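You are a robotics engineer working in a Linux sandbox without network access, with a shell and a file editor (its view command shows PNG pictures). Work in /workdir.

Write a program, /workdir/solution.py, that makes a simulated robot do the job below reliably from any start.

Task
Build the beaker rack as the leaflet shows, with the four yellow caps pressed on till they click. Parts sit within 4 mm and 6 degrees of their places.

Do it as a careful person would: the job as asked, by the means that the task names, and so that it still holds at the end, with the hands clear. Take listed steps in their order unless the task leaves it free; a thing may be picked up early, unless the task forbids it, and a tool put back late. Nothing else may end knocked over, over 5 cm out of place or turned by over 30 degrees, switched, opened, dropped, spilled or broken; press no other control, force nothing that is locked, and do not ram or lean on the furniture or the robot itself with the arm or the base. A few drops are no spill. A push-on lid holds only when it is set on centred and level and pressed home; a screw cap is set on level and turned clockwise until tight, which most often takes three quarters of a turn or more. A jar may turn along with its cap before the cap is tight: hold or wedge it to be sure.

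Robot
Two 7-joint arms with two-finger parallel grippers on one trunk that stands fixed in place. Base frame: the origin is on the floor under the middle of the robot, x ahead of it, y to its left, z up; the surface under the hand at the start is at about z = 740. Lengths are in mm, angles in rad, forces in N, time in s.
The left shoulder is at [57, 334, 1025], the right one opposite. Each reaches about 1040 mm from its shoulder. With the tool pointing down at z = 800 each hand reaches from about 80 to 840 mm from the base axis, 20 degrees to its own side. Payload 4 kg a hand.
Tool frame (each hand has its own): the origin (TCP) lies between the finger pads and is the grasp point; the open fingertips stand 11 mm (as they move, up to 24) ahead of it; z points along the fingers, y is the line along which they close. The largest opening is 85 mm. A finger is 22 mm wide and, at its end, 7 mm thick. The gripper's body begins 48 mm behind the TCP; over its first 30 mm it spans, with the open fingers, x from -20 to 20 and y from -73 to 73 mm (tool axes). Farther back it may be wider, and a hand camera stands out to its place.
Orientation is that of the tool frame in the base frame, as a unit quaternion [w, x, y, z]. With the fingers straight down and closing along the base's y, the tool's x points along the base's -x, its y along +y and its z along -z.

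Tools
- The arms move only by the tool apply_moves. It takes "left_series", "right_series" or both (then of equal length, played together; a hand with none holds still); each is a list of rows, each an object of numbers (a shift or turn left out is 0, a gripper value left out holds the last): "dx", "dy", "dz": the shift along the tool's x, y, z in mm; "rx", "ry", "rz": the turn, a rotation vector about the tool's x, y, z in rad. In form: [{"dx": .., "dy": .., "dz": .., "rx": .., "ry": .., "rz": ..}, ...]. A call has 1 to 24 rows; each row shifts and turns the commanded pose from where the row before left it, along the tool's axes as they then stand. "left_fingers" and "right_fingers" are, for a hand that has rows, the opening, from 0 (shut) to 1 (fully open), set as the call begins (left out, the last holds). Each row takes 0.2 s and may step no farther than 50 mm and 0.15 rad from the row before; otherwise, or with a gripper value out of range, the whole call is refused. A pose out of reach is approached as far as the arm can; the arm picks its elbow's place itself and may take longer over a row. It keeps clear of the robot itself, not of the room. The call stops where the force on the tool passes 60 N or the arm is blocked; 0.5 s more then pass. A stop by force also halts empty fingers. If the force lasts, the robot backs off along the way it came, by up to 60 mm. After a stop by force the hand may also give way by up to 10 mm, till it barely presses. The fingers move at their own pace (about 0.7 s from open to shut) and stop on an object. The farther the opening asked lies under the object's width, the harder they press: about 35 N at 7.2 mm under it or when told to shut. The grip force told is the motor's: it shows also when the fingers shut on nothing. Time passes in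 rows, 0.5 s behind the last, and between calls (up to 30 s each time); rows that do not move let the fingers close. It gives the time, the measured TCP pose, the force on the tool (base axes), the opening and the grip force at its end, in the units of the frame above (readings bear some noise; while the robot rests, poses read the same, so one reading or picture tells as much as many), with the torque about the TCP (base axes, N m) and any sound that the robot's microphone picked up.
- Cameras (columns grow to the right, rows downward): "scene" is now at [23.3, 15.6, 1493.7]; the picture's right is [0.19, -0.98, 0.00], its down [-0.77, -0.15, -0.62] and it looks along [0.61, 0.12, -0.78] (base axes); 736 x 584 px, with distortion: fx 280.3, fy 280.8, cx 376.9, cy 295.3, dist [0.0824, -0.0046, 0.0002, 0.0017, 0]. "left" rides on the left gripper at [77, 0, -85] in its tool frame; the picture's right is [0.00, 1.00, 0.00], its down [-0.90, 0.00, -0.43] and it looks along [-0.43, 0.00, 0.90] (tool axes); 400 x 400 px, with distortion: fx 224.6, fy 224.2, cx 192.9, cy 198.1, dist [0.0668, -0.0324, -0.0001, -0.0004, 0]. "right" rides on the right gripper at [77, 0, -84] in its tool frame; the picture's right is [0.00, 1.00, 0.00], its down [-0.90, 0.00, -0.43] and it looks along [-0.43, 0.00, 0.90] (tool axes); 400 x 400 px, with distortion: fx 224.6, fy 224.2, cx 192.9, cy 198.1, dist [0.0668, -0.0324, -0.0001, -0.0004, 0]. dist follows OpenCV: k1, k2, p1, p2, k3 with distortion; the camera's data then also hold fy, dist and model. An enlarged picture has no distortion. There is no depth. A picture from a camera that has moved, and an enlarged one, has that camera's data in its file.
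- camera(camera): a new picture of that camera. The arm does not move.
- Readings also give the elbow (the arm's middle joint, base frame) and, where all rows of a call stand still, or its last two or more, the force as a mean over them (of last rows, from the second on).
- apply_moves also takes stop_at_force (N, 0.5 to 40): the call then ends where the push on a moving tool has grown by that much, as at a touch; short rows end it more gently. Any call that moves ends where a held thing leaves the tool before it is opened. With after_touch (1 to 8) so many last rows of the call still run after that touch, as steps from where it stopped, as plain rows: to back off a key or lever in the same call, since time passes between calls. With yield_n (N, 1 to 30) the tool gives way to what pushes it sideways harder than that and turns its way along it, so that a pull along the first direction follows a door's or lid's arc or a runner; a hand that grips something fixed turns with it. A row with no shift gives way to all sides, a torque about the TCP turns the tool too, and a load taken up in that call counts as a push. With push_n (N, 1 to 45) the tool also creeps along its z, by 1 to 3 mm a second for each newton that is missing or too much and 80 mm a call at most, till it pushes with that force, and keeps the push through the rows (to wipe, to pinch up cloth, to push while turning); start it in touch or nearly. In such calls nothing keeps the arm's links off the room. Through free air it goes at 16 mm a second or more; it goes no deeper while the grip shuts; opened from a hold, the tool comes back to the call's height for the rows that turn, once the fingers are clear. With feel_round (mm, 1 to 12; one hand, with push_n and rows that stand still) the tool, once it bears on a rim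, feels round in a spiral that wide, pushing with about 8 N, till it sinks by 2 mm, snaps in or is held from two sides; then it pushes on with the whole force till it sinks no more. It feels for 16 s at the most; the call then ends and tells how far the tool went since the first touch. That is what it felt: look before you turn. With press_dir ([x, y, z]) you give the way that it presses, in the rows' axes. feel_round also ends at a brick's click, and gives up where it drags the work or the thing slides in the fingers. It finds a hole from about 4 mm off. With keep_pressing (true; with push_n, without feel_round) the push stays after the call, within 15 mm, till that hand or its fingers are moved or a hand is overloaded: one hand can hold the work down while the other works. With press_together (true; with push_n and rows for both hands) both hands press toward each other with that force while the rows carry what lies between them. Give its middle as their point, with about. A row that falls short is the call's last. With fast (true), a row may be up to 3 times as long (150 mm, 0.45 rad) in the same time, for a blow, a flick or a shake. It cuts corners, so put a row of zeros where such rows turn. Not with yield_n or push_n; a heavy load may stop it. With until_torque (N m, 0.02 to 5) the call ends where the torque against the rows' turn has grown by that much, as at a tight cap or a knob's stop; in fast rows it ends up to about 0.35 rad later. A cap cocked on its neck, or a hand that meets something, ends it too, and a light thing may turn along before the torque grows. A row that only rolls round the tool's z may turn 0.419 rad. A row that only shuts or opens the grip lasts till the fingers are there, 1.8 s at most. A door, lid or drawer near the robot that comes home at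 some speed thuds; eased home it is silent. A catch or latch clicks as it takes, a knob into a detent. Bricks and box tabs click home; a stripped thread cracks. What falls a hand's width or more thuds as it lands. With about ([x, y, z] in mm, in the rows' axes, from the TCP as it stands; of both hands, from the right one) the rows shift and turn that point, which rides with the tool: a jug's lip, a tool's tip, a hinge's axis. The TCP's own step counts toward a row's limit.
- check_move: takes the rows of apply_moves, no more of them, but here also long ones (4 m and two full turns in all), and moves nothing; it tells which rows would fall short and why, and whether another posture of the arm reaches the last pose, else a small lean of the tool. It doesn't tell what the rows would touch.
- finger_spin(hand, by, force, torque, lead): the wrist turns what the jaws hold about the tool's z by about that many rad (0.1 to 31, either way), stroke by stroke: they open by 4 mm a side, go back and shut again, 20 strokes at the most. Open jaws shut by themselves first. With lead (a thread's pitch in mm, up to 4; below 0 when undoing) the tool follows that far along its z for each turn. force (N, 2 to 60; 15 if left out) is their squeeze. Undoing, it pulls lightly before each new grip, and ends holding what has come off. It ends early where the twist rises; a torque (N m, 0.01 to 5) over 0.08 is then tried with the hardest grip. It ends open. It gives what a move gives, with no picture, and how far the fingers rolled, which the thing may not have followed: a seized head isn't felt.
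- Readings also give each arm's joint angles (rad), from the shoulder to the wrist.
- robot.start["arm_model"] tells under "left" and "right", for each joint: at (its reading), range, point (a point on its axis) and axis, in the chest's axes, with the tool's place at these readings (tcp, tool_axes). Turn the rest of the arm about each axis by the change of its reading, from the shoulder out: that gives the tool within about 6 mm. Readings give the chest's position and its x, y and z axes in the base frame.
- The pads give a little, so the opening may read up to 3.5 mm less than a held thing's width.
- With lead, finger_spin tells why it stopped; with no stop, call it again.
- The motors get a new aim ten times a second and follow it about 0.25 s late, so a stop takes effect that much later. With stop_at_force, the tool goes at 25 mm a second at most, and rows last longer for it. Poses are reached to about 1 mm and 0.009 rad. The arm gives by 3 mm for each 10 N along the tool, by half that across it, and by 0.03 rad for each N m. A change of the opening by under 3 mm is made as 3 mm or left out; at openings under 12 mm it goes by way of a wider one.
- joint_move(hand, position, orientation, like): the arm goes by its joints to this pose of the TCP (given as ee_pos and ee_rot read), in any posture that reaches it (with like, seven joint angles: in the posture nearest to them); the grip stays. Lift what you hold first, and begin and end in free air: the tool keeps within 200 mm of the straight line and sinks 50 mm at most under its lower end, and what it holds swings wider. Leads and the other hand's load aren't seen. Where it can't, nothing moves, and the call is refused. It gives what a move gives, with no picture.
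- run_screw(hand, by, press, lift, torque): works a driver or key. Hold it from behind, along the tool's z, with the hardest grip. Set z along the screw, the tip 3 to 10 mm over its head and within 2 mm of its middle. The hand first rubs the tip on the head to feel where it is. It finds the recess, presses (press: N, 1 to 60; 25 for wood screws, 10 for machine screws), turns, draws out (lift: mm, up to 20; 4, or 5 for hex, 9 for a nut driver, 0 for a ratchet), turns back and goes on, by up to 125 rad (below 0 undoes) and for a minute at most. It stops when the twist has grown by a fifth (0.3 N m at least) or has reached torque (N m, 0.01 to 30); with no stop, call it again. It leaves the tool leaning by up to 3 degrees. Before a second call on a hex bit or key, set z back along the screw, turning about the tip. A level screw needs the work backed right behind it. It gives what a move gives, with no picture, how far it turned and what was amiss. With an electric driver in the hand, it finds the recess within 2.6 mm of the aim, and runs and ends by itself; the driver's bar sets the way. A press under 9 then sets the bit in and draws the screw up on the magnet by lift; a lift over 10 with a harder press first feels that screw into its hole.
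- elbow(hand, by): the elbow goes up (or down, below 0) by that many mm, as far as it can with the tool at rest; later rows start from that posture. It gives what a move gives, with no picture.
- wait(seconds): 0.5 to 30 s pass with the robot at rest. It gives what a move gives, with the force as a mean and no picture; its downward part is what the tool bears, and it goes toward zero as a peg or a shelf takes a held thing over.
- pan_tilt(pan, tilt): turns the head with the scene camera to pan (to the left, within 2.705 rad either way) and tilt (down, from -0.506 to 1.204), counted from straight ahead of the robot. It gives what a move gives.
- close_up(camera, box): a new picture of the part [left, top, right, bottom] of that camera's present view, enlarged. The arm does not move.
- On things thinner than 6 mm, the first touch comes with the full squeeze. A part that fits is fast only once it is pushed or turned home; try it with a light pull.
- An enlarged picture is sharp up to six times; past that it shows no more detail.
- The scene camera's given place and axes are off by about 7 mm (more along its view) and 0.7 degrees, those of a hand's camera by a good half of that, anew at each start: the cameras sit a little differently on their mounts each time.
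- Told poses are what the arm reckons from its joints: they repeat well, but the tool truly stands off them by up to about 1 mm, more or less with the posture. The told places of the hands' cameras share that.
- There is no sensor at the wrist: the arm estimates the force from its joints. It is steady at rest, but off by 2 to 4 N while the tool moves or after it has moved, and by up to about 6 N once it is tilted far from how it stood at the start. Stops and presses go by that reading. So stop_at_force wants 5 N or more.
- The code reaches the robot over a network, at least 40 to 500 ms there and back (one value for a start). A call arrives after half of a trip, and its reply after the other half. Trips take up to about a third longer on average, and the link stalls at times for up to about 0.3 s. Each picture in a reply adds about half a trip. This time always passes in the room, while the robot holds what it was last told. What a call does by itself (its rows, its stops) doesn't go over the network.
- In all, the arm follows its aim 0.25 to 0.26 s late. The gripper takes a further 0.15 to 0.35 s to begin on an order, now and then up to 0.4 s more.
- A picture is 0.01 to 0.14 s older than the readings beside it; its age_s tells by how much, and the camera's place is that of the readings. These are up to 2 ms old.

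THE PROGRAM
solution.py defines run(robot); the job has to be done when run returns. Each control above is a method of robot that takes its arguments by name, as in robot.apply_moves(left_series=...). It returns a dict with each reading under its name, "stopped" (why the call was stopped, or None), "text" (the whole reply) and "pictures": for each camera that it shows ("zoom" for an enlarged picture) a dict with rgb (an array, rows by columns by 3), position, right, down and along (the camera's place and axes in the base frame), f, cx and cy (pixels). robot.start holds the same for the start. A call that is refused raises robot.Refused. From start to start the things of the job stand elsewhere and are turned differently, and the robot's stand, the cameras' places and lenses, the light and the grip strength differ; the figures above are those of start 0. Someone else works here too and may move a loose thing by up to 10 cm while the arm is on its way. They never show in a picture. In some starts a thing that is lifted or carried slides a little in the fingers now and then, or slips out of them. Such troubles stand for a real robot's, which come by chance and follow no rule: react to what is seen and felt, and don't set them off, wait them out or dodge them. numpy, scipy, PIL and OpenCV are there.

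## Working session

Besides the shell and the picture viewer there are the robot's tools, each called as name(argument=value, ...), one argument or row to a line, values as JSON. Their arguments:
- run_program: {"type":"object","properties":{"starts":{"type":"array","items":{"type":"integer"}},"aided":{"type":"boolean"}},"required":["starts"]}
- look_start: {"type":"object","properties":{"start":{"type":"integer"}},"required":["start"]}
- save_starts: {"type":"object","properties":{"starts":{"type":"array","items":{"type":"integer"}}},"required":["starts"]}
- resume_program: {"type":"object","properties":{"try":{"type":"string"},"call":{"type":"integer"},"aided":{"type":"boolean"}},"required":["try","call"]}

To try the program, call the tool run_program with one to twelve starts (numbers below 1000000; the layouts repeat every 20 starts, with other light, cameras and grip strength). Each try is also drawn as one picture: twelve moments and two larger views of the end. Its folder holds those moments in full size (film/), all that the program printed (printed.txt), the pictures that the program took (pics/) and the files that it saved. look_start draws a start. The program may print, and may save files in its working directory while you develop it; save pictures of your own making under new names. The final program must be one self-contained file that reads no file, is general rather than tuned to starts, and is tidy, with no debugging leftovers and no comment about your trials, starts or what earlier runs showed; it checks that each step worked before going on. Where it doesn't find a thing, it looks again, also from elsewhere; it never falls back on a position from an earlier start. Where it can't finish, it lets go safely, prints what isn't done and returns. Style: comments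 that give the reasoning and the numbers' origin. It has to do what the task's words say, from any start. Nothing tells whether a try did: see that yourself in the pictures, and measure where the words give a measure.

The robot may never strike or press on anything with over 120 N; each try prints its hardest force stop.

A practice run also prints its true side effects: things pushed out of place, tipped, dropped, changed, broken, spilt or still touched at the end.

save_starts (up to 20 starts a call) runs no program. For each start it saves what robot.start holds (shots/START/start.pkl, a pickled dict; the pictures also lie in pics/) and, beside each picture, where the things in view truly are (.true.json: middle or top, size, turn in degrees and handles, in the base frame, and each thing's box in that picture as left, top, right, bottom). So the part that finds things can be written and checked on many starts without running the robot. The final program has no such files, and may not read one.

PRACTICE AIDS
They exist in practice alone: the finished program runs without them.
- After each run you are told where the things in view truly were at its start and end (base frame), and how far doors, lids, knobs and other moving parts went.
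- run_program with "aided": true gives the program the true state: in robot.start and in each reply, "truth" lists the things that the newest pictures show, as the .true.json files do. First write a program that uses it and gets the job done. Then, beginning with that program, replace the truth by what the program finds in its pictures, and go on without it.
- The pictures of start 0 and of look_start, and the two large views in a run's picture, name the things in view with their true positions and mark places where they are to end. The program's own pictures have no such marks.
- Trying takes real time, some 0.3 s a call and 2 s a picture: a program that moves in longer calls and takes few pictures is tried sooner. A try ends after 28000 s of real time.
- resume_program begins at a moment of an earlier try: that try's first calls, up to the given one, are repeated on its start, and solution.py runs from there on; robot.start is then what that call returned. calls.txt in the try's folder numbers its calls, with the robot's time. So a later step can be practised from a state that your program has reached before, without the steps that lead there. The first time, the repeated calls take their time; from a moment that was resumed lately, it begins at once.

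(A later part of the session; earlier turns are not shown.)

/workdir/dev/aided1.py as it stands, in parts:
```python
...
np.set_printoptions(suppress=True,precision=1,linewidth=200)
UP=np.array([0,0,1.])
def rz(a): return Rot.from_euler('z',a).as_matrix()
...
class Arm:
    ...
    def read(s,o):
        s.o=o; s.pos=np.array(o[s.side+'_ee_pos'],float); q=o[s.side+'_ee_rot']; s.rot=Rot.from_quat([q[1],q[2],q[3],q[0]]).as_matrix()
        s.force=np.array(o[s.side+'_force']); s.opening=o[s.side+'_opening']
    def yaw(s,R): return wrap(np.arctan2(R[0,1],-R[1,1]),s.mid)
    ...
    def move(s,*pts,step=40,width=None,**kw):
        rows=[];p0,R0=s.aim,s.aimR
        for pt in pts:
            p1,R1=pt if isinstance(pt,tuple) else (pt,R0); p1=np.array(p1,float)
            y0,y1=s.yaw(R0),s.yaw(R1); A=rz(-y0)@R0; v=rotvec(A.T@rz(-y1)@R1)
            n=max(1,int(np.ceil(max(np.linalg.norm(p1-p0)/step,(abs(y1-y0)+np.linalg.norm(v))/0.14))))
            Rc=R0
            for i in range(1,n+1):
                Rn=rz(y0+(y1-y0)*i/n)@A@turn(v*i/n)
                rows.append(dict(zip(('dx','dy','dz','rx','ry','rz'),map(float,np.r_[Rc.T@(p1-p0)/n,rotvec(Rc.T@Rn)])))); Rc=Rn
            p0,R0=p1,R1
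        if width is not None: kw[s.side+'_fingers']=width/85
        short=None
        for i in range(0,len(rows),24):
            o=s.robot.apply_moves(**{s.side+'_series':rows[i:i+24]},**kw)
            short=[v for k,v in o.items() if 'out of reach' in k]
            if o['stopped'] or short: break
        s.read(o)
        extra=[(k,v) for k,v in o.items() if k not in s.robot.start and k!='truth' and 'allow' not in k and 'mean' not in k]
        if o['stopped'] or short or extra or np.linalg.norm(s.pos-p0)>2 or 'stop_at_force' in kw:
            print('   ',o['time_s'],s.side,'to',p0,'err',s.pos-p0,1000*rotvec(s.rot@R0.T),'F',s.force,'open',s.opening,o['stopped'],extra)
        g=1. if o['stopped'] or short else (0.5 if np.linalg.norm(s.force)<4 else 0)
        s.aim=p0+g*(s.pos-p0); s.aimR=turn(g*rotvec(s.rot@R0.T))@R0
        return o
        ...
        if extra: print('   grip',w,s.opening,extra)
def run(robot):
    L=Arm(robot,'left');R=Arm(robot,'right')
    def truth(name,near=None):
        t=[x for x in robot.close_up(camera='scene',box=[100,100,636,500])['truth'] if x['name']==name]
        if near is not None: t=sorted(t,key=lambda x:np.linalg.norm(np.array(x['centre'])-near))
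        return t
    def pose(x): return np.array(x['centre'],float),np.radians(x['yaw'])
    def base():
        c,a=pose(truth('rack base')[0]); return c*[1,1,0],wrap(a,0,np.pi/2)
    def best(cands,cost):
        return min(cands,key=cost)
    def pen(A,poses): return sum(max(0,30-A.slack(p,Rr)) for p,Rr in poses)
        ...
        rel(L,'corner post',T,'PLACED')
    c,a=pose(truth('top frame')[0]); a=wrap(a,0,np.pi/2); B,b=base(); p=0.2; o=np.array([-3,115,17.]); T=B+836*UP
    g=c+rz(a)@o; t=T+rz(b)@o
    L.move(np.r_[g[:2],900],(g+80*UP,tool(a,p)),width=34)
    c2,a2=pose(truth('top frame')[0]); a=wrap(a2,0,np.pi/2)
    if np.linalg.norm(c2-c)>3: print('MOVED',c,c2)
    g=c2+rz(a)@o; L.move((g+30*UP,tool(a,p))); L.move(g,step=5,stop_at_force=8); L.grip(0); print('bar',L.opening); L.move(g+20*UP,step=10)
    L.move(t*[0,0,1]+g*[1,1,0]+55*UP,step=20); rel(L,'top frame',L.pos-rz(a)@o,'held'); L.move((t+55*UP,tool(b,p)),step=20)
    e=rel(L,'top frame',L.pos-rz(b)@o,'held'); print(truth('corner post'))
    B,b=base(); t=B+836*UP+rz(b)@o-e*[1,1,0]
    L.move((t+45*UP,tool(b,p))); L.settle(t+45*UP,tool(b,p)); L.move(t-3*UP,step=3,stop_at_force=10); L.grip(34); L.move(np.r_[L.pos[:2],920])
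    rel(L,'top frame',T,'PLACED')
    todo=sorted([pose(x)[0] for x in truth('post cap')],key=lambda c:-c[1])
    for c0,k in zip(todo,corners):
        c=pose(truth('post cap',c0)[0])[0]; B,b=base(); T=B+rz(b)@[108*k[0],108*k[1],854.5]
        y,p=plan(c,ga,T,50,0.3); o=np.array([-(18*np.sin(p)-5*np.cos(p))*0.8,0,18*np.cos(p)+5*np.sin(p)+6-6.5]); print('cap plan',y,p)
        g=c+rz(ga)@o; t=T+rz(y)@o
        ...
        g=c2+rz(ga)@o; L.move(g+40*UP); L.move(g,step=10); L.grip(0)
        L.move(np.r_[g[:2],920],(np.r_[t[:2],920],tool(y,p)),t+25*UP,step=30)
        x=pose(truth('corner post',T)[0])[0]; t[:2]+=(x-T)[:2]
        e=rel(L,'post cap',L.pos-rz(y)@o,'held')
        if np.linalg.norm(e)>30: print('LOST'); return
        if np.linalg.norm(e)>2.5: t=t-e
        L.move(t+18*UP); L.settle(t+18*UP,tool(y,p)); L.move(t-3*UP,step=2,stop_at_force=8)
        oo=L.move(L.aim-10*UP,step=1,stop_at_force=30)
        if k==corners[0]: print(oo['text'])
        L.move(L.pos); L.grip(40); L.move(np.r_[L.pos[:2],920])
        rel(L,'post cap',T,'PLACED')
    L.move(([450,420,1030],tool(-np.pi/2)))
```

run_program(
  starts=[0],
  aided=true,
)

```text
start 0: the program ran to its end; ended at 419 s after 277 calls; force stops 0; side effects: none; picture: runs/009_start0/film.png
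truly, at the start (base frame, mm): rack base middle [463.0, 50.0, 760.0], turned -89.0 degrees; lower divider middle [433.0, -153.0, 772.0], turned 3.0 degrees; upper divider middle [438.0, -255.0, 772.0], turned 3.0 degrees; lower divider middle [435.0, -187.0, 772.0], turned 3.0 degrees; upper divider middle [440.0, -289.0, 772.0], turned 3.0 degrees; lower divider middle [437.0, -221.0, 772.0], turned 3.0 degrees; upper divider middle [441.0, -323.0, 772.0], turned 3.0 degrees; top frame middle [465.0, 348.0, 754.0], turned -93.0 degrees; corner post middle [503.0, 413.0, 792.0], turned -93.0 degrees; corner post middle [501.0, 369.0, 792.0], turned -93.0 degrees; corner post middle [499.0, 325.0, 792.0], turned -93.0 degrees; corner post middle [497.0, 281.0, 792.0], turned -93.0 degrees; post cap middle [433.0, 416.0, 752.0], turned 87.0 degrees; post cap middle [431.0, 372.0, 752.0], turned 87.0 degrees; post cap middle [429.0, 328.0, 752.0], turned 87.0 degrees; post cap middle [427.0, 284.0, 752.0], turned 87.0 degrees
truly, at the end (base frame, mm): rack base middle [463.0, 50.0, 760.0], turned -89.0 degrees; lower divider middle [520.0, 51.0, 773.0], turned 91.0 degrees; upper divider middle [463.0, 107.0, 773.0], turned 1.0 degrees; lower divider middle [463.0, 50.0, 773.0], turned 91.0 degrees; upper divider middle [463.0, 50.0, 773.0], turned 1.0 degrees; lower divider middle [406.0, 48.0, 773.0], turned 91.0 degrees; upper divider middle [465.0, -7.0, 773.0], turned 1.0 degrees; top frame middle [464.0, 49.0, 835.0], turned -89.0 degrees; corner post middle [573.0, -57.0, 808.0], turned -90.0 degrees; corner post middle [357.0, -60.0, 808.0], turned -91.0 degrees; corner post middle [570.0, 159.0, 808.0], turned -90.0 degrees; corner post middle [354.0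, 155.0, 808.0], turned -102.0 degrees; post cap middle [573.0, -57.0, 854.0], turned 90.0 degrees; post cap middle [358.0, -60.0, 855.0], turned 68.0 degrees; post cap middle [570.0, 159.0, 854.0], turned 90.0 degrees; post cap middle [354.0, 155.0, 854.0], turned 89.0 degrees
.107]
left_force: [-1.3, 3.0, 16.1]
left_wrist_torque: [0.06, 0.37, -0.01]
left_opening: 21.8
left_finger_force: 34.7
left_joint angles: [0.148, 0.997, -0.855, 1.18, 0.531, 1.021, 0.686]
left_elbow: [407.9, 286.2, 1257.1]
right_ee_pos: [449.5, -399.8, 1000.8]
right_ee_rot: [-0.001, 0.995, 0.0, 0.101]
right_force: [1.3, -0.3, 0.1]
right_wrist_torque: [0.22, 0.07, -0.17]
right_opening: 18.1
right_finger_force: 0.0
right_joint angles: [-0.211, 0.126, 0.007, 1.901, -0.058, 0.918, 0.248]
right_elbow: [110.9, -346.0, 1442.0]
left joints allow a turn about the tool's z of: [2.618, -4.538]
chest position: [-0.5, 0.1, 1024.8]
chest axes: [[1.0, 0.0, 0.0004], [0.0, 1.0, -0.0001], [-0.0004, 0.0001, 1.0]]
head pan, tilt: [0.194, 0.897]
heard: snap
PLACED post cap off [ 0.1 -0.9 -0.5] yaw 90.0 tilt 0 open 40.0
cap plan -1.5707963267948966 0.30000000000000004
    332.0 left to [431.  372.4 830.2] err [-1.4 -0.2 -1.9] [-6.8 -0.8  1.2] F [ 0.8 -0.1 -0.2] open 40.0 None []
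held post cap off [0.3 0.4 0.9] yaw 69.0 tilt 0 open 21.5
    350.6 left to [357.  -59.6 869.7] err [ 0.3 -0.1  1.6] [-0.6 -0.1 -0.7] F [1.2 1.  4. ] open 21.5 None []
    353.5 left to [357.  -59.6 859.7] err [ 1.1 -1.3 11. ] [-6.4 -5.9 -1.3] F [-0.4  3.7 20.5] open 21.5 None []
   grip 40 40.0 [('heard', 'snap')]
PLACED post cap off [ 1.1 -0.1  0.5] yaw 68.0 tilt 0 open 40.0
cap plan -1.5707963267948966 0.30000000000000004
held post cap off [-0.3  0.5  1.8] yaw 90.0 tilt 2 open 22.6
    380.2 left to [570.  160.4 869.7] err [ 0.4 -0.8  2.5] [-0.5 -1.6 -1.2] F [1.  1.8 3.4] open 21.8 None []
    383.1 left to [570.2 160.  860.9] err [ 0.9 -0.6  9.8] [4.2 1.2 3.4] F [-1.   3.9 18.5] open 21.8 None [('heard', 'snap')]
PLACED post cap off [ 0.9 -0.9 -0.5] yaw 90.0 tilt 0 open 40.0
cap plan -1.5707963267948966 0.30000000000000004
held post cap off [-0.3  0.3  1.2] yaw 89.0 tilt 1 open 21.8
    408.6 left to [354.  155.4 869.7] err [ 0.8 -0.2  2.2] [-1.2 -1.9  1.7] F [0.3 0.8 5.3] open 21.8 None []
    411.8 left to [354.  155.4 859.7] err [-0.3 -0.  11.2] [ 1.6 -1.9  1.7] F [-0.6  1.9  2.6] open 21.8 stopped in row 10 (left hand): the force on the tool changed by as much as was asked; the commanded pose now lies on the row's line, as far along as the tool got [('heard', 'snap'), ('stopped in row 10 (left hand)', "the force on the tool changed by as much as was asked; the commanded pose now lies on the row's line, as far along as the tool got")]
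PLACED post cap off [ 0.9 -1.1 -0.5] yaw 89.0 tilt 0 open 40.0
```

```bash
cd /workdir; cut -c1-330 runs/009*/printed.txt | grep -v "^right_\|^chest\|^head" | head -70
```

```text
held lower divider off [ 0.1  0.4 -0.2] yaw 91.0 tilt 0 open 4.1
    27.2 right to [520.  51. 795.] err [-0.1  0.7  2.4] [ 1.2 -0.8  1.2] F [-1.2  0.7  3.4] open 4.1 None []
PLACED lower divider off [ 0.  1. -1.] yaw 91.0 tilt 0 open 18.1
held lower divider off [ 0.6  0.3 -0.6] yaw 91.0 tilt 0 open 4.1
    52.7 right to [463.  50. 795.] err [0.  0.7 1.9] [ 1.4 -0.6 -0.2] F [-1.1 -0.9  2.5] open 4.1 None []
PLACED lower divider off [ 0.  0. -1.] yaw 91.0 tilt 0 open 18.1
held lower divider off [ 0.  -0.3 -0.4] yaw 91.0 tilt 0 open 4.1
    76.5 right to [406.  49. 795.] err [0.3 0.5 2.5] [-0.8 -1.2 -1. ] F [-1.5 -0.5  1.8] open 4.1 stopped in row 9 (right hand): the force on the tool changed by as much as was asked; the commanded pose now lies on the row's line, as far along as the tool got [('stopped in row 9 (right hand)', "the force on the tool changed by a
PLACED lower divider off [-0. -0. -1.] yaw 91.0 tilt 0 open 18.1
    94.7 right to [490.5 107.5 864. ] err [ 1.7  1.  -0.6] [ 1.  -3.3  2.9] F [ 0.2 -0.7 -2.1] open 4.1 None []
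held upper divider off [ 0.3 -1.  -0.4] yaw 1.0 tilt 0 open 4.1
    101.6 right to [490.5 107.5 795. ] err [0.8 0.3 2.2] [-1.2 -2.5 -0.8] F [ 0.9 -0.4  5.7] open 4.1 None []
PLACED upper divider off [ 1.  0. -1.] yaw 1.0 tilt 0 open 18.1
    109.8 right to [ 468.5 -287.5  871. ] err [-0.8  0.2  2. ] [-3.5 -1.4 -2.3] F [ 0.2  1.5 -0.9] open 21.8 None []
held upper divider off [ 0.3 -0.2 -0.3] yaw 1.0 tilt 0 open 4.1
    128.1 right to [491.5  50.5 795. ] err [-0.4  0.   2.1] [0.9 1.5 5.6] F [ 0.7 -0.1  3.6] open 4.1 None []
PLACED upper divider off [ 0.  0. -1.] yaw 1.0 tilt 0 open 18.1
held upper divider off [ 1.1 -0.  -0.3] yaw 1.0 tilt 0 open 4.1
    153.2 right to [492.5  -6.5 795. ] err [-0.7 -0.2  2.5] [ 1.8  1.5 -0.4] F [1.5 0.8 1.7] open 4.1 None []
PLACED upper divider off [ 1. -0. -1.] yaw 1.0 tilt 0 open 18.1
post plan -1.5707963267948966 0.30000000000000004
held corner post off [0.  0.4 0.9] yaw -90.0 tilt 1 open 18.1
    183.9 left to [572.9 -54.3 815.5] err [0.1 0.1 0.4] [-1.2 -0.7  0.1] F [0.3 0.  2.5] open 18.1 None []
PLACED corner post off [ 0.1 -0.9 -2.5] yaw -90.0 tilt 0 open 36.3
post plan -1.5707963267948966 0.30000000000000004
held corner post off [-0.2 -0.   1.6] yaw -91.0 tilt 0 open 18.1
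    211.7 left to [356.9 -58.1 815.5] err [ 0.3 -0.   0.1] [-3.3 -1.8 -2.6] F [1. 1. 0.] open 18.1 None []
PLACED corner post off [ 0.1 -0.1 -2.5] yaw -91.0 tilt 0 open 36.3
post plan -1.5707963267948966 0.30000000000000004
held corner post off [-0.4 -0.4  0.9] yaw -90.0 tilt 0 open 18.1
    238.2 left to [569.1 161.6 815.5] err [0.1 0.3 0.5] [ 2.4 -2.9 -0.3] F [0.1 0.  2.3] open 18.1 None []
PLACED corner post off [ 0.9  0.1 -2.5] yaw -90.0 tilt 0 open 36.3
post plan -1.5707963267948966 0.30000000000000004
held corner post off [ 0.2 -0.2  1.8] yaw -102.0 tilt 0 open 17.8
    260.2 left to [353.1 157.9 815.5] err [ 0.5 -0.4  0.1] [-1.3  1.  -0.2] F [ 1.4  0.8 -0.4] open 17.8 None []
PLACED corner post off [ 0.9 -1.1 -2.5] yaw -102.0 tilt 0 open 36.3
    274.3 left to [468. 463. 771.] err [-0.1 -0.1 -0.5] [0.7 2.8 0.1] F [ 1.2  0.9 -0.3] open 33.3 None []
bar 10.0
held top frame off [-1.  -0.  -0.6] yaw -93.0 tilt 0 open 10.0
held top frame off [-0.8  0.1 -0.6] yaw -89.0 tilt 0 open 10.0
[{'name': 'corner post', 'centre': [573.0, -57.0, 808.0], 'size': [18.0, 18.0, 97.0], 'yaw': -90.0, 'tilt': 0, 'foot_top_z': [760.0, 857.0]}, {'name': 'corner post', 'centre': [357.0, -60.0, 808.0], 'size': [18.0, 18.0, 97.0], 'yaw': -91.0, 'tilt': 0, 'foot_top_z': [760.0, 857.0]}, {'name': 'corner post', 'centre': [570.0, 160.0
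    292.4 left to [458.8 164.8 850. ] err [ 0.4 -0.6  2.3] [-4.9 -0.2 -0.2] F [0.8 0.5 1.6] open 10.0 None []
PLACED top frame off [ 0. -1. -1.] yaw -89.0 tilt 0 open 34.4
cap plan -1.5707963267948966 0.30000000000000004
    312.8 left to [572.9 -55.7 897.7] err [-0.7 -0.7  1.9] [-5.2 -1.8 -2.6] F [ 0.3  0.8 -0.1] open 21.8 None []
held post cap off [-0.2  0.8 -0.4] yaw 90.0 tilt 0 open 21.8
    319.3 left to [573.  -56.6 869.7] err [0.6 0.4 2.5] [-2.7 -1.  -2. ] F [0.9 1.  4.2] open 21.8 None []
    322.1 left to [573.  -56.6 859.7] err [ 1.1 -0.7 11.2] [-2.7 -3.8 -1.6] F [-1.3  3.  16.1] open 21.8 None [('heard', 'snap')]
time_s: 322.1
left_ee_pos: [574.1, -57.3, 870.9]
left_ee_rot: [-0.105, -0.698, 0.7, -0.107]
left_force: [-1.3, 3.0, 16.1]
left_wrist_torque: [0.06, 0.37, -0.01]
left_opening: 21.8
left_finger_force: 34.7
left_joint angles: [0.148, 0.997, -0.855, 1.18, 0.531, 1.021, 0.686]
left_elbow: [407.9, 286.2, 1257.1]
left joints allow a turn about the tool's z of: [2.618, -4.538]
heard: snap
PLACED post cap off [ 0.1 -0.9 -0.5] yaw 90.0 tilt 0 open 40.0
cap plan -1.5707963267948966 0.30000000000000004
    332.0 left to [431.  372.4 830.2] err [-1.4 -0.2 -1.9] [-6.8 -0.8  1.2] F [ 0.8 -0.1 -0.2] open 40.0 None []
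held post cap off [0.3 0.4 0.9] yaw 69.0 tilt 0 open 21.5
    350.6 left to [357.  -59.6 869.7] err [ 0.3 -0.1  1.6] [-0.6 -0.1 -0.7] F [1.2 1.  4. ] open 21.5 None []
    353.5 left to [357.  -59.6 859.7] err [ 1.1 -1.3 11. ] [-6.4 -5.9 -1.3] F [-0.4  3.7 20.5] open 21.5 None []
   grip 40 40.0 [('heard', 'snap')]
PLACED post cap off [ 1.1 -0.1  0.5] yaw 68.0 tilt 0 open 40.0
cap plan -1.5707963267948966 0.30000000000000004
held post cap off [-0.3  0.5  1.8] yaw 90.0 tilt 2 open 22.6
    380.2 left to [570.  160.4 869.7] err [ 0.4 -0.8  2.5] [-0.5 -1.6 -1.2] F [1.  1.8 3.4] open 21.8 None []
```

```bash
cd /workdir; python3 - <<'EOF'
s=open('dev/aided1.py').read()
s=s.replace("        s.force=np.array(o[s.side+'_force'])","        LOG.append({k:v for k,v in o.items() if k not in ('pictures','text','scene','left','right','arm_model')})\n        s.force=np.array(o[s.side+'_force'])")
s=s.replace("UP=np.array([0,0,1.])","UP=np.array([0,0,1.]); LOG=[]")
s=s.replace("def run(robot):","def run(robot):\n    try: run2(robot)\n    finally: pickle.dump(LOG,open('log.pkl','wb'))\ndef run2(robot):")
s=s.replace("        t=[x for x in robot.close_up(camera='scene',box=[100,100,636,500])['truth'] if x['name']==name]","        if not LIVE or LIVE[0] is not LOG[-1]: LIVE[:]=[LOG[-1],robot.camera(camera='scene')['truth']]; PIC.append((LOG[-1]['time_s'],LIVE[1]))\n        t=[x for x in LIVE[1] if x['name']==name]")
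s=s.replace("LOG=[]","LOG=[]; LIVE=[]; PIC=[]").replace("pickle.dump(LOG,","pickle.dump((LOG,PIC),")
s=s.replace("        if k==corners[0]: print(oo['text'])\n","")
s=s.replace("; print(truth('corner post'))","")
s=s.replace("o['stopped'],extra)","bool(o['stopped']),[e for e in extra if 'stopped' not in e[0]])")
s=s.replace("810.5","808.5").replace("774*UP","773*UP").replace("836*UP","835*UP")
open('solution.py','w').write(s); open('dev/aided2.py','w').write(s)
EOF
```

```text
(no output)
```

run_program(
  starts=[1,2,3,5,17,15],
  aided=true,
)

```text
start 1: the program ran to its end; ended at 313 s after 233 calls; force stops 0; side effects: none; picture: runs/010_start1/film.png
truly, at the start (base frame, mm): rack base middle [470.0, -66.0, 760.0], turned -87.0 degrees; lower divider middle [450.0, -251.0, 772.0], turned 2.0 degrees; upper divider middle [453.0, -353.0, 772.0], turned 2.0 degrees; lower divider middle [451.0, -285.0, 772.0], turned 2.0 degrees; upper divider middle [454.0, -387.0, 772.0], turned 2.0 degrees; lower divider middle [452.0, -319.0, 772.0], turned 2.0 degrees; upper divider middle [456.0, -421.0, 772.0], turned 2.0 degrees; top frame middle [459.0, 246.0, 754.0], turned -83.0 degrees; corner post middle [486.0, 316.0, 792.0], turned -83.0 degrees; corner post middle [491.0, 272.0, 792.0], turned -83.0 degrees; corner post middle [496.0, 228.0, 792.0], turned -83.0 degrees; corner post middle [501.0, 185.0, 792.0], turned -83.0 degrees; post cap middle [416.0, 308.0, 752.0], turned 97.0 degrees; post cap middle [421.0, 264.0, 752.0], turned 97.0 degrees; post cap middle [426.0, 220.0, 752.0], turned 97.0 degrees; post cap middle [431.0, 177.0, 752.0], turned 97.0 degrees
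truly, at the end (base frame, mm): rack base middle [470.0, -66.0, 760.0], turned -87.0 degrees; lower divider middle [527.0, -63.0, 773.0], turned 93.0 degrees; upper divider middle [467.0, -9.0, 773.0], turned 3.0 degrees; lower divider middle [471.0, -66.0, 773.0], turned 93.0 degrees; upper divider middle [471.0, -66.0, 773.0], turned 3.0 degrees; lower divider middle [413.0, -69.0, 773.0], turned 93.0 degrees; upper divider middle [473.0, -123.0, 773.0], turned 3.0 degrees; top frame middle [470.0, -65.0, 835.0], turned -87.0 degrees; corner post middle [584.0, -167.0, 808.0], turned -75.0 degrees; corner post middle [368.0, -179.0, 808.0], turned -75.0 degrees; corner post middle [572.0, 48.0, 808.0], turned -79.0 degrees; corner post middle [357.0, 37.0, 808.0], turned -79.0 degrees; post cap middle [584.0, -167.0, 854.0], turned 105.0 degrees; post cap middle [368.0, -179.0, 854.0], turned 100.0 degrees; post cap middle [572.0, 48.0, 854.0], turned 100.0 degrees; post cap middle [357.0, 37.0, 854.0], turned 100.0 degrees
   7. ] open 18.1 False []
PLACED corner post off [-0.2 -0.5 -0.5] yaw -80.0 tilt 0 open 35.5
post plan -1.3962634015954636 0.30000000000000004
held corner post off [-0.4 -1.   0.3] yaw -80.0 tilt 1 open 18.1
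    195.8 left to [356.2  38.9 813.5] err [ 0.1 -0.6  2.2] [-1.8  0.7 -0.8] F [-0.9  1.2  7.7] open 18.1 False []
PLACED corner post off [-0.5 -1.2 -0.5] yaw -80.0 tilt 0 open 35.5
    206.5 left to [442.  359.8 771. ] err [ 0.6 -0.2  0.7] [-0.1 -0.4  0.3] F [0.2 0.3 0.6] open 35.5 False []
bar 10.0
held top frame off [ 0.6  0.3 -2.3] yaw -83.0 tilt 1 open 10.0
held top frame off [-0.6 -0.  -1.6] yaw -87.0 tilt 0 open 10.0
    220.6 left to [461.6  48.7 849. ] err [-0.2  0.   3.9] [-6.8  0.7  1.3] F [-1.1 -0.2  2.2] open 10.0 True []
PLACED top frame off [0. 0. 0.] yaw -87.0 tilt 0 open 34.4
cap plan -1.3962634015954636 0.30000000000000004
held post cap off [ 0.2 -0.2 -0.3] yaw 100.0 tilt 0 open 21.8
    241.5 left to [ 583.9 -167.6  869.7] err [ 0.7 -0.5  3.5] [-0.7 -5.2  2.3] F [-2.  -0.9  5.6] open 21.8 False []
    244.1 left to [ 583.9 -167.6  859.7] err [ 1.3 -1.1 12.1] [-7.3 -9.9  2.9] F [-1.9  0.4 14.8] open 21.8 False [('heard', 'snap')]
PLACED post cap off [ 0.5  1.2 -0.5] yaw 105.0 tilt 0 open 40.0
cap plan -1.3962634015954636 0.30000000000000004
held post cap off [-0.5  0.3 -0.6] yaw 100.0 tilt 1 open 21.8
    264.9 left to [ 367.9 -178.6  869.7] err [ 0.4 -0.5  3.6] [-4.4 -3.7 -0.1] F [-1.1 -0.2  6.6] open 21.8 False []
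    267.4 left to [ 367.9 -178.6  859.7] err [ 1.  -2.8 11.9] [-12.5  -7.6  -2.5] F [-2.8  1.  17.5] open 21.8 False [('heard', 'snap')]
PLACED post cap off [ 0.2 -0.5 -0.5] yaw 101.0 tilt 0 open 40.0
cap plan -1.3962634015954636 0.30000000000000004
held post cap off [-0.3 -0.7  0.8] yaw 100.0 tilt 2 open 21.8
    284.4 left to [571.9  48.4 869.7] err [0.7 0.2 2.9] [-0.  -1.6  0.6] F [-2.  -0.9  6.6] open 21.8 False []
    286.9 left to [571.9  48.4 859.7] err [ 1.6 -0.1 11.6] [-1.5 -0.3  0.4] F [-3.5  0.7 17.9] open 21.8 False [('heard', 'snap')]
PLACED post cap off [ 0.8  0.5 -0.5] yaw 100.0 tilt 0 open 40.0
cap plan -1.3962634015954636 0.30000000000000004
held post cap off [-0.6  0.2  0.8] yaw 101.0 tilt 0 open 21.8
    303.9 left to [355.9  36.4 869.7] err [0.5 0.5 2.7] [-2.1 -4.5 -2.1] F [-0.8  0.1  6.6] open 21.8 False []
    306.5 left to [355.9  36.4 859.7] err [ 0.8 -0.1 11.3] [ -1.7 -10.1  -1.2] F [-3.7  1.7 25.9] open 21.8 False [('heard', 'snap')]
PLACED post cap off [ 0.5  0.8 -0.5] yaw 100.0 tilt 0 open 40.0

start 2: the program ran to its end; ended at 49 s after 25 calls; force stops 0; side effects: none; picture: runs/010_start2/film.png
truly, at the start (base frame, mm): rack base middle [597.0, 63.0, 760.0], turned -89.0 degrees; lower divider middle [535.0, -150.0, 772.0], turned 3.0 degrees; upper divider middle [541.0, -252.0, 772.0], turned 3.0 degrees; lower divider middle [537.0, -184.0, 772.0], turned 3.0 degrees; upper divider middle [543.0, -286.0, 772.0], turned 3.0 degrees; lower divider middle [539.0, -218.0, 772.0], turned 3.0 degrees; upper divider middle [545.0, -320.0, 772.0], turned 3.0 degrees; top frame middle [570.0, 360.0, 754.0], turned -90.0 degrees; corner post middle [606.0, 426.0, 792.0], turned -90.0 degrees; corner post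 middle [606.0, 382.0, 792.0], turned -90.0 degrees; corner post middle [605.0, 338.0, 792.0], turned -90.0 degrees; corner post middle [605.0, 294.0, 792.0], turned -90.0 degrees; post cap middle [536.0, 426.0, 752.0], turned 90.0 degrees; post cap middle [536.0, 382.0, 752.0], turned 90.0 degrees; post cap middle [535.0, 338.0, 752.0], turned 90.0 degrees; post cap middle [535.0, 294.0, 752.0], turned 90.0 degrees
truly, at the end (base frame, mm): rack base middle [597.0, 63.0, 760.0], turned -89.0 degrees; lower divider middle [654.0, 65.0, 773.0], turned 91.0 degrees; upper divider middle [541.0, -252.0, 772.0], turned 3.0 degrees; lower divider middle [607.0, 35.0, 768.0], turned 87.0 degrees; upper divider middle [543.0, -286.0, 772.0], turned 3.0 degrees; lower divider middle [539.0, -218.0, 772.0], turned 3.0 degrees; upper divider middle [545.0, -320.0, 772.0], turned 3.0 degrees; top frame middle [570.0, 360.0, 754.0], turned -90.0 degrees; corner post middle [606.0, 426.0, 792.0], turned -90.0 degrees; corner post middle [606.0, 382.0, 792.0], turned -90.0 degrees; corner post middle [605.0, 338.0, 792.0], turned -90.0 degrees; corner post middle [605.0, 294.0, 792.0], turned -90.0 degrees; post cap middle [536.0, 426.0, 752.0], turned 90.0 degrees; post cap middle [536.0, 382.0, 752.0], turned 90.0 degrees; post cap middle [535.0, 338.0, 752.0], turned 90.0 degrees; post cap middle [535.0, 294.0, 752.0], turned 90.0 degrees
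held lower divider off [ 0.6 -0.3  1.4] yaw 91.0 tilt 0 open 4.1
    30.7 right to [654.  64. 794.] err [0.5 0.7 2.5] [-0.9 -2.2 -3.3] F [-1.3 -0.9  5. ] open 4.1 False []
PLACED lower divider off [0. 1. 0.] yaw 91.0 tilt 0 open 18.0
    48.0 right to [597.  63. 863.] err [0.7 0.  6.1] [1.  3.1 0.2] F [-1.  -0.9  0.9] open 0.0 True []
held lower divider off [  9.3 -28.  -77.1] yaw 87.0 tilt 90 open 0.0
LOST

start 3: the program ran to its end; ended at 348 s after 232 calls; force stops 0; side effects: none; picture: runs/010_start3/film.png
truly, at the start (base frame, mm): rack base middle [574.0, 1.0, 760.0], turned -91.0 degrees; lower divider middle [575.0, -188.0, 772.0], turned -10.0 degrees; upper divider middle [558.0, -289.0, 772.0], turned -10.0 degrees; lower divider middle [569.0, -222.0, 772.0], turned -10.0 degrees; upper divider middle [552.0, -322.0, 772.0], turned -10.0 degrees; lower divider middle [564.0, -255.0, 772.0], turned -10.0 degrees; upper divider middle [546.0, -356.0, 772.0], turned -10.0 degrees; top frame middle [565.0, 294.0, 754.0], turned -94.0 degrees; corner post middle [605.0, 357.0, 792.0], turned -94.0 degrees; corner post middle [602.0, 314.0, 792.0], turned -94.0 degrees; corner post middle [599.0, 270.0, 792.0], turned -94.0 degrees; corner post middle [595.0, 226.0, 792.0], turned -94.0 degrees; post cap middle [535.0, 363.0, 752.0], turned 86.0 degrees; post cap middle [532.0, 319.0, 752.0], turned 86.0 degrees; post cap middle [529.0, 275.0, 752.0], turned 86.0 degrees; post cap middle [526.0, 231.0, 752.0], turned 86.0 degrees
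truly, at the end (base frame, mm): rack base middle [575.0, 1.0, 760.0], turned -91.0 degrees; lower divider middle [632.0, -1.0, 773.0], turned 89.0 degrees; upper divider middle [575.0, 58.0, 773.0], turned -1.0 degrees; lower divider middle [575.0, 1.0, 773.0], turned 89.0 degrees; upper divider middle [575.0, 1.0, 773.0], turned -1.0 degrees; lower divider middle [518.0, 2.0, 773.0], turned 89.0 degrees; upper divider middle [574.0, -56.0, 773.0], turned -1.0 degrees; top frame middle [574.0, 0.0, 835.0], turned -91.0 degrees; corner post middle [681.0, -109.0, 808.0], turned -59.0 degrees; corner post middle [465.0, -105.0, 808.0], turned -90.0 degrees; corner post middle [684.0, 107.0, 808.0], turned -89.0 degrees; corner post middle [469.0, 111.0, 808.0], turned -104.0 degrees; post cap middle [681.0, -109.0, 855.0], turned 138.0 degrees; post cap middle [465.0, -105.0, 854.0], turned 90.0 degrees; post cap middle [684.0, 107.0, 854.0], turned 91.0 degrees; post cap middle [469.0, 111.0, 854.0], turned 90.0 degrees
 yaw -90.0 tilt 0 open 36.4
post plan -1.5707963267948966 0.30000000000000004
held corner post off [-0.1  0.3  1.2] yaw -98.0 tilt 0 open 17.7
    217.5 left to [467.9 112.6 813.5] err [ 0.1 -0.   1.8] [-1.1 -0.2  0.8] F [ 1.  -1.2  2.4] open 17.7 False []
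PLACED corner post off [ 0.1  0.1 -0.5] yaw -98.0 tilt 0 open 36.4
    228.6 left to [570.  408.9 771. ] err [-0.3  0.1 -0.3] [ 0.4 -0.3  0.8] F [ 0.9  0.8 -1. ] open 33.3 False []
bar 9.9
held top frame off [2.4 0.8 0.2] yaw -94.0 tilt 0 open 9.9
held top frame off [ 1.2 -0.3  0.8] yaw -91.0 tilt 0 open 9.9
    243.4 left to [571.8 116.3 849. ] err [ 0.4 -0.2  2.7] [-4.8 -3.1 -3.8] F [0.7 0.7 2.9] open 9.9 False []
PLACED top frame off [0. 0. 0.] yaw -91.0 tilt 0 open 34.3
cap plan -0.8726646259971648 0.30000000000000004
held post cap off [ 0.8 -0.5  0.9] yaw 130.0 tilt 1 open 22.1
    266.5 left to [ 680.7 -108.7  869.7] err [-0.6  0.1  2.1] [-1.1 -0.1  0.6] F [ 1.5 -1.8  1.7] open 22.1 False []
    269.2 left to [ 680.4 -108.6  860.7] err [ 1.1 -0.7 10.8] [-6.5 -8.2  0.7] F [-0.8  0.1 12.2] open 22.1 False []
PLACED post cap off [ 0.9 -0.1  0.5] yaw 138.0 tilt 0 open 40.0
cap plan -1.5707963267948966 0.30000000000000004
    276.5 left to [532.  319.4 830.2] err [1.9 0.9 0.5] [ 1.8 -0.7 -3.8] F [ 1.5 -1.1 -0.1] open 40.0 False []
held post cap off [-0.4 -0.8  1.1] yaw 90.0 tilt 0 open 22.1
    292.4 left to [ 465.  -104.6  869.7] err [0.2 0.2 2.8] [5.3 0.4 2.8] F [-0.2 -1.2  2.8] open 22.1 False []
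    295.1 left to [ 465.1 -104.5  861.1] err [ 0.6 -1.3 10.4] [-0.3 -5.6  0.8] F [-1.6  1.6 16.2] open 22.1 False [('heard', 'snap')]
PLACED post cap off [ 0.9 -0.9 -0.5] yaw 90.0 tilt 0 open 40.0
cap plan -1.5707963267948966 0.30000000000000004
held post cap off [0.  0.5 1. ] yaw 91.0 tilt 2 open 22.4
    315.6 left to [684.  107.4 869.7] err [ 1.  -0.1  2.2] [-1.9  1.4 -0.2] F [ 0.2 -1.2  2.1] open 22.4 False []
    318.3 left to [684.5 107.4 860.8] err [ 1.2 -0.3 10.2] [-2.3 -3.5  0.5] F [-1.  -0.3 14.1] open 22.1 False [('heard', 'snap')]
PLACED post cap off [ 0.1 -0.1 -0.5] yaw 91.0 tilt 0 open 40.0
cap plan -1.5707963267948966 0.30000000000000004
held post cap off [-0.3  0.2  0.8] yaw 90.0 tilt 1 open 22.1
    338.4 left to [468.  111.4 869.7] err [0.2 0.5 3.1] [ 1.6 -0.9 -1.3] F [1.  0.  1.1] open 22.1 True []
    341.1 left to [468.2 111.9 862.8] err [ 0.6 -0.7  8.6] [-2.8 -5.6  0.8] F [-1.7 -0.8 18.3] open 22.1 False [('heard', 'snap')]
PLACED post cap off [ 0.1  0.1 -0.5] yaw 90.0 tilt 0 open 40.0

start 5: the program ran to its end; ended at 17 s after 10 calls; force stops 0; side effects: none; picture: runs/010_start5/film.png
truly, at the start (base frame, mm): rack base middle [564.0, -109.0, 760.0], turned 1.0 degrees; lower divider middle [590.0, -309.0, 772.0], turned -10.0 degrees; upper divider middle [572.0, -410.0, 772.0], turned -10.0 degrees; lower divider middle [584.0, -343.0, 772.0], turned -10.0 degrees; upper divider middle [567.0, -443.0, 772.0], turned -10.0 degrees; lower divider middle [578.0, -376.0, 772.0], turned -10.0 degrees; upper divider middle [561.0, -477.0, 772.0], turned -10.0 degrees; top frame middle [560.0, 200.0, 754.0], turned -90.0 degrees; corner post middle [595.0, 266.0, 792.0], turned -90.0 degrees; corner post middle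 [595.0, 222.0, 792.0], turned -90.0 degrees; corner post middle [595.0, 178.0, 792.0], turned -90.0 degrees; corner post middle [595.0, 134.0, 792.0], turned -90.0 degrees; post cap middle [525.0, 266.0, 752.0], turned 90.0 degrees; post cap middle [525.0, 222.0, 752.0], turned 90.0 degrees; post cap middle [525.0, 178.0, 752.0], turned 90.0 degrees; post cap middle [525.0, 134.0, 752.0], turned 90.0 degrees
truly, at the end (base frame, mm): rack base middle [564.0, -109.0, 760.0], turned 1.0 degrees; lower divider middle [590.0, -309.0, 772.0], turned -10.0 degrees; upper divider middle [572.0, -410.0, 772.0], turned -10.0 degrees; lower divider middle [584.0, -343.0, 772.0], turned -10.0 degrees; upper divider middle [567.0, -443.0, 772.0], turned -10.0 degrees; lower divider middle [578.0, -376.0, 772.0], turned -10.0 degrees; upper divider middle [561.0, -477.0, 772.0], turned -10.0 degrees; top frame middle [560.0, 200.0, 754.0], turned -90.0 degrees; corner post middle [595.0, 266.0, 792.0], turned -90.0 degrees; corner post middle [595.0, 222.0, 792.0], turned -90.0 degrees; corner post middle [595.0, 178.0, 792.0], turned -90.0 degrees; corner post middle [595.0, 134.0, 792.0], turned -90.0 degrees; post cap middle [525.0, 266.0, 752.0], turned 90.0 degrees; post cap middle [525.0, 222.0, 752.0], turned 90.0 degrees; post cap middle [525.0, 178.0, 752.0], turned 90.0 degrees; post cap middle [525.0, 134.0, 752.0], turned 90.0 degrees
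    5.8 right to [ 450. -300. 1000.] err [ 76.  -55.1  13. ] [-155.8   79.8 2196.5] F [0.5 1.2 1.4] open 85.1 False [('right hand out of reach, approached as far as the arm can', 'row 8 (row 8: joint 6, 7 at its end (1 is at the shoulder); short by 4.0 mm and 0.105 rad)')]
    8.2 right to [ 590. -309.  871.] err [-63.8 -46.3 140.9] [-261.7  162.1 2356.6] F [0.7 0.6 1.3] open 22.3 False [('right hand out of reach, approached as far as the arm can', 'row 1 (row 1: joint 6, 7 at its end (1 is at the shoulder); short by 8.0 mm and 0.122 rad)')]
    10.1 right to [ 590. -309.  796.] err [-64.5 -47.2 215.9] [-268.3  158.9 2346.4] F [ 1.1 -0.4  0.3] open 22.3 False [('right hand out of reach, approached as far as the arm can', 'row 1 (row 1: joint 6, 7 at its end (1 is at the shoulder); short by 10.0 mm and 0.122 rad)')]
    14.5 right to [ 590. -309.  816.] err [-46.  -33.  132.9] [-1.8  0.9  0. ] F [0.4 0.3 0.8] open 0.0 False [('right hand out of reach, approached as far as the arm can', 'row 8 (row 8: joint 6, 7 at its end (1 is at the shoulder); short by 10.0 mm and 0.0 rad)')]
    15.6 right to [ 621. -108.  863.] err [ -73.2 -230.4   76. ] [-230.2  -91.3  603. ] F [-1.   0.1  0. ] open 0.0 False [('right hand out of reach, approached as far as the arm can', 'row 1 (row 1: joint 6, 7 at its end (1 is at the shoulder); short by 13.0 mm and 0.0 rad)')]
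held lower divider off [  36.2   -4.6 -143. ] yaw -10.0 tilt 0 open 0.0
LOST

start 17: the program ran to its end; ended at 66 s after 48 calls; force stops 0; side effects: none; picture: runs/010_start17/film.png
truly, at the start (base frame, mm): rack base middle [634.0, -44.0, 760.0], turned -84.0 degrees; lower divider middle [584.0, -233.0, 772.0], turned 3.0 degrees; upper divider middle [589.0, -335.0, 772.0], turned 3.0 degrees; lower divider middle [586.0, -267.0, 772.0], turned 3.0 degrees; upper divider middle [591.0, -369.0, 772.0], turned 3.0 degrees; lower divider middle [587.0, -301.0, 772.0], turned 3.0 degrees; upper divider middle [593.0, -403.0, 772.0], turned 3.0 degrees; top frame middle [623.0, 255.0, 754.0], turned -92.0 degrees; corner post middle [660.0, 320.0, 792.0], turned -92.0 degrees; corner post middle [659.0, 276.0, 792.0], turned -92.0 degrees; corner post middle [658.0, 232.0, 792.0], turned -92.0 degrees; corner post middle [656.0, 188.0, 792.0], turned -92.0 degrees; post cap middle [590.0, 322.0, 752.0], turned 88.0 degrees; post cap middle [589.0, 278.0, 752.0], turned 88.0 degrees; post cap middle [588.0, 234.0, 752.0], turned 88.0 degrees; post cap middle [587.0, 190.0, 752.0], turned 88.0 degrees
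truly, at the end (base frame, mm): rack base middle [634.0, -44.0, 760.0], turned -84.0 degrees; lower divider middle [691.0, -39.0, 773.0], turned 96.0 degrees; upper divider middle [591.0, -335.0, 772.0], turned 3.0 degrees; lower divider middle [634.0, -44.0, 773.0], turned 96.0 degrees; upper divider middle [591.0, -369.0, 772.0], turned 3.0 degrees; lower divider middle [578.0, -50.0, 773.0], turned 96.0 degrees; upper divider middle [593.0, -403.0, 772.0], turned 3.0 degrees; top frame middle [623.0, 255.0, 754.0], turned -92.0 degrees; corner post middle [660.0, 320.0, 792.0], turned -92.0 degrees; corner post middle [659.0, 276.0, 792.0], turned -92.0 degrees; corner post middle [658.0, 232.0, 792.0], turned -92.0 degrees; corner post middle [656.0, 188.0, 792.0], turned -92.0 degrees; post cap middle [590.0, 322.0, 752.0], turned 88.0 degrees; post cap middle [589.0, 278.0, 752.0], turned 88.0 degrees; post cap middle [588.0, 234.0, 752.0], turned 88.0 degrees; post cap middle [587.0, 190.0, 752.0], turned 88.0 degrees
held lower divider off [ 0.2 -0.5 -0.1] yaw 96.0 tilt 0 open 4.0
    21.6 right to [690.7 -38.  794. ] err [ 0.1 -0.1  3. ] [-2.2 -0.8 -0.2] F [-1.7 -1.1  5. ] open 4.0 False []
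PLACED lower divider off [ 0.3 -1.   0. ] yaw 96.0 tilt 0 open 18.0
held lower divider off [ 0.6 -1.3  0.8] yaw 96.0 tilt 0 open 4.0
    38.7 right to [634. -44. 794.] err [0.2 0.8 2.6] [ 0.6 -2.7 -5.6] F [-0.1 -1.6  3.9] open 4.0 False []
PLACED lower divider off [0. 0. 0.] yaw 96.0 tilt 0 open 18.0
held lower divider off [-0.1 -0.4  0.3] yaw 96.0 tilt 0 open 4.0
    55.2 right to [577.3 -50.  794. ] err [ 0.2 -0.2  2.9] [-0.6  0.4  1.4] F [ 0.9 -0.2  1.7] open 4.0 True []
PLACED lower divider off [ 0.7 -0.   0. ] yaw 96.0 tilt 0 open 18.0
    66.3 right to [656.4  15.7 863. ] err [ -36.2 -326.2   13.5] [ -0.2   0.6 -50.1] F [ 0.8 -1.1 -0.9] open 0.0 True []
held upper divider off [ -0.9 -20.5 -80.5] yaw 3.0 tilt 1 open 0.0
LOST

start 15: the program ran to its end; ended at 306 s after 231 calls; force stops 0; side effects: none; picture: runs/010_start15/film.png
truly, at the start (base frame, mm): rack base middle [469.0, -98.0, 760.0], turned -91.0 degrees; lower divider middle [412.0, -312.0, 772.0], turned 16.0 degrees; upper divider middle [439.0, -410.0, 772.0], turned 16.0 degrees; lower divider middle [421.0, -345.0, 772.0], turned 16.0 degrees; upper divider middle [449.0, -443.0, 772.0], turned 16.0 degrees; lower divider middle [430.0, -378.0, 772.0], turned 16.0 degrees; upper divider middle [458.0, -476.0, 772.0], turned 16.0 degrees; top frame middle [476.0, 201.0, 754.0], turned -95.0 degrees; corner post middle [516.0, 263.0, 792.0], turned -95.0 degrees; corner post middle [512.0, 220.0, 792.0], turned -95.0 degrees; corner post middle [508.0, 176.0, 792.0], turned -95.0 degrees; corner post middle [505.0, 132.0, 792.0], turned -95.0 degrees; post cap middle [447.0, 270.0, 752.0], turned 85.0 degrees; post cap middle [443.0, 226.0, 752.0], turned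 85.0 degrees; post cap middle [439.0, 182.0, 752.0], turned 85.0 degrees; post cap middle [435.0, 138.0, 752.0], turned 85.0 degrees
truly, at the end (base frame, mm): rack base middle [469.0, -98.0, 760.0], turned -91.0 degrees; lower divider middle [526.0, -99.0, 773.0], turned 89.0 degrees; upper divider middle [470.0, -41.0, 773.0], turned -1.0 degrees; lower divider middle [469.0, -98.0, 773.0], turned 89.0 degrees; upper divider middle [468.0, -99.0, 773.0], turned -1.0 degrees; lower divider middle [412.0, -97.0, 773.0], turned 89.0 degrees; upper divider middle [468.0, -155.0, 773.0], turned -1.0 degrees; top frame middle [470.0, -99.0, 835.0], turned -91.0 degrees; corner post middle [576.0, -208.0, 808.0], turned -80.0 degrees; corner post middle [359.0, -205.0, 808.0], turned -91.0 degrees; corner post middle [579.0, 8.0, 808.0], turned -90.0 degrees; corner post middle [363.0, 11.0, 808.0], turned -90.0 degrees; post cap middle [576.0, -208.0, 855.0], turned 111.0 degrees; post cap middle [359.0, -205.0, 854.0], turned 76.0 degrees; post cap middle [579.0, 8.0, 855.0], turned 90.0 degrees; post cap middle [363.0, 11.0, 854.0], turned 90.0 degrees
 yaw -90.0 tilt 0 open 36.9
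post plan -1.5707963267948966 0.30000000000000004
held corner post off [ 0.4  0.4 -0.3] yaw -90.0 tilt 0 open 18.0
    188.2 left to [362.9  13.6 813.5] err [ 0.2 -1.1  3.2] [1.  1.5 0.5] F [-0.6  0.3  2.2] open 18.0 True []
PLACED corner post off [ 0.1 -0.9 -0.5] yaw -90.0 tilt 0 open 36.9
    198.2 left to [483.  315.8 771. ] err [-0.3 -0.1 -0.3] [ 0.3 -0.3  0.4] F [-0.3  1.2  2.7] open 33.5 False []
bar 9.9
held top frame off [-0.4  0.  -1.1] yaw -95.0 tilt 0 open 9.9
held top frame off [-0.3  0.3 -1.1] yaw -91.0 tilt 0 open 9.9
    213.3 left to [468.3  16.7 849. ] err [ 0.3 -0.   2.9] [-6.   1.9 -0.9] F [-0.2  1.2  6. ] open 9.9 False []
PLACED top frame off [ 0. -1.  0.] yaw -91.0 tilt 0 open 34.4
cap plan -1.3962634015954636 0.30000000000000004
held post cap off [-0.5 -0.3  0.4] yaw 100.0 tilt 0 open 22.0
    234.7 left to [ 575.9 -207.6  869.7] err [ 0.4 -0.3  2.5] [-0.9 -1.7 -3.2] F [1.  0.4 4.3] open 22.0 False []
    237.3 left to [ 575.9 -207.6  859.7] err [ 2.  -1.1 12.5] [-9.  -8.2 -3.8] F [-0.2  1.3 15.5] open 22.0 False []
PLACED post cap off [ 0.9 -0.1  0.5] yaw 111.0 tilt 0 open 40.0
cap plan -1.5707963267948966 0.30000000000000004
held post cap off [ 0.1 -0.2  1.5] yaw 89.0 tilt 0 open 22.0
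    258.2 left to [ 359.  -204.6  869.7] err [0.4 0.3 2.4] [ 1.5  7.  -6.1] F [-0.7 -1.9  4. ] open 21.7 False []
    260.8 left to [ 359.  -204.6  859.7] err [ 0.7 -1.3 11.3] [-5.5 -2.   1. ] F [-1.9  0.8 17. ] open 21.7 False [('heard', 'snap')]
PLACED post cap off [-0.1 -0.9 -0.5] yaw 76.0 tilt 0 open 40.3
cap plan -1.5707963267948966 0.30000000000000004
    266.9 left to [439.  182.4 830.2] err [ 1.3 -1.8 -2.2] [-5.4  5.7 -2.9] F [ 1.5 -0.4  0.1] open 40.3 False []
held post cap off [ 0.2 -0.2  1.3] yaw 90.0 tilt 2 open 22.0
    277.4 left to [579.    8.4 869.7] err [-0.1  0.4  2. ] [-2.7 -3.2 -0.2] F [ 0.2 -1.4  5.1] open 22.0 False []
    280.0 left to [579.    8.4 859.7] err [ 1.2 -0.6 11.3] [-5.5 -8.8  0.6] F [-1.6 -0.1 19.1] open 22.0 False []
PLACED post cap off [ 0.1 -0.1  0.5] yaw 90.0 tilt 0 open 40.0
cap plan -1.5707963267948966 0.30000000000000004
held post cap off [-0.1  0.1  0.7] yaw 90.0 tilt 1 open 22.0
    298.0 left to [363.   11.4 869.7] err [ 0.3 -0.1  3.1] [-1.9 -1.4  0.2] F [ 1.3 -1.2  2.4] open 22.0 True []
    300.6 left to [363.3  11.3 862.8] err [ 0.8 -0.6  8.5] [-4.4 -4.4 -0.8] F [-0.4  1.  20.5] open 22.0 False [('heard', 'snap')]
PLACED post cap off [ 0.1 -0.9 -0.5] yaw 90.0 tilt 0 open 40.0
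```

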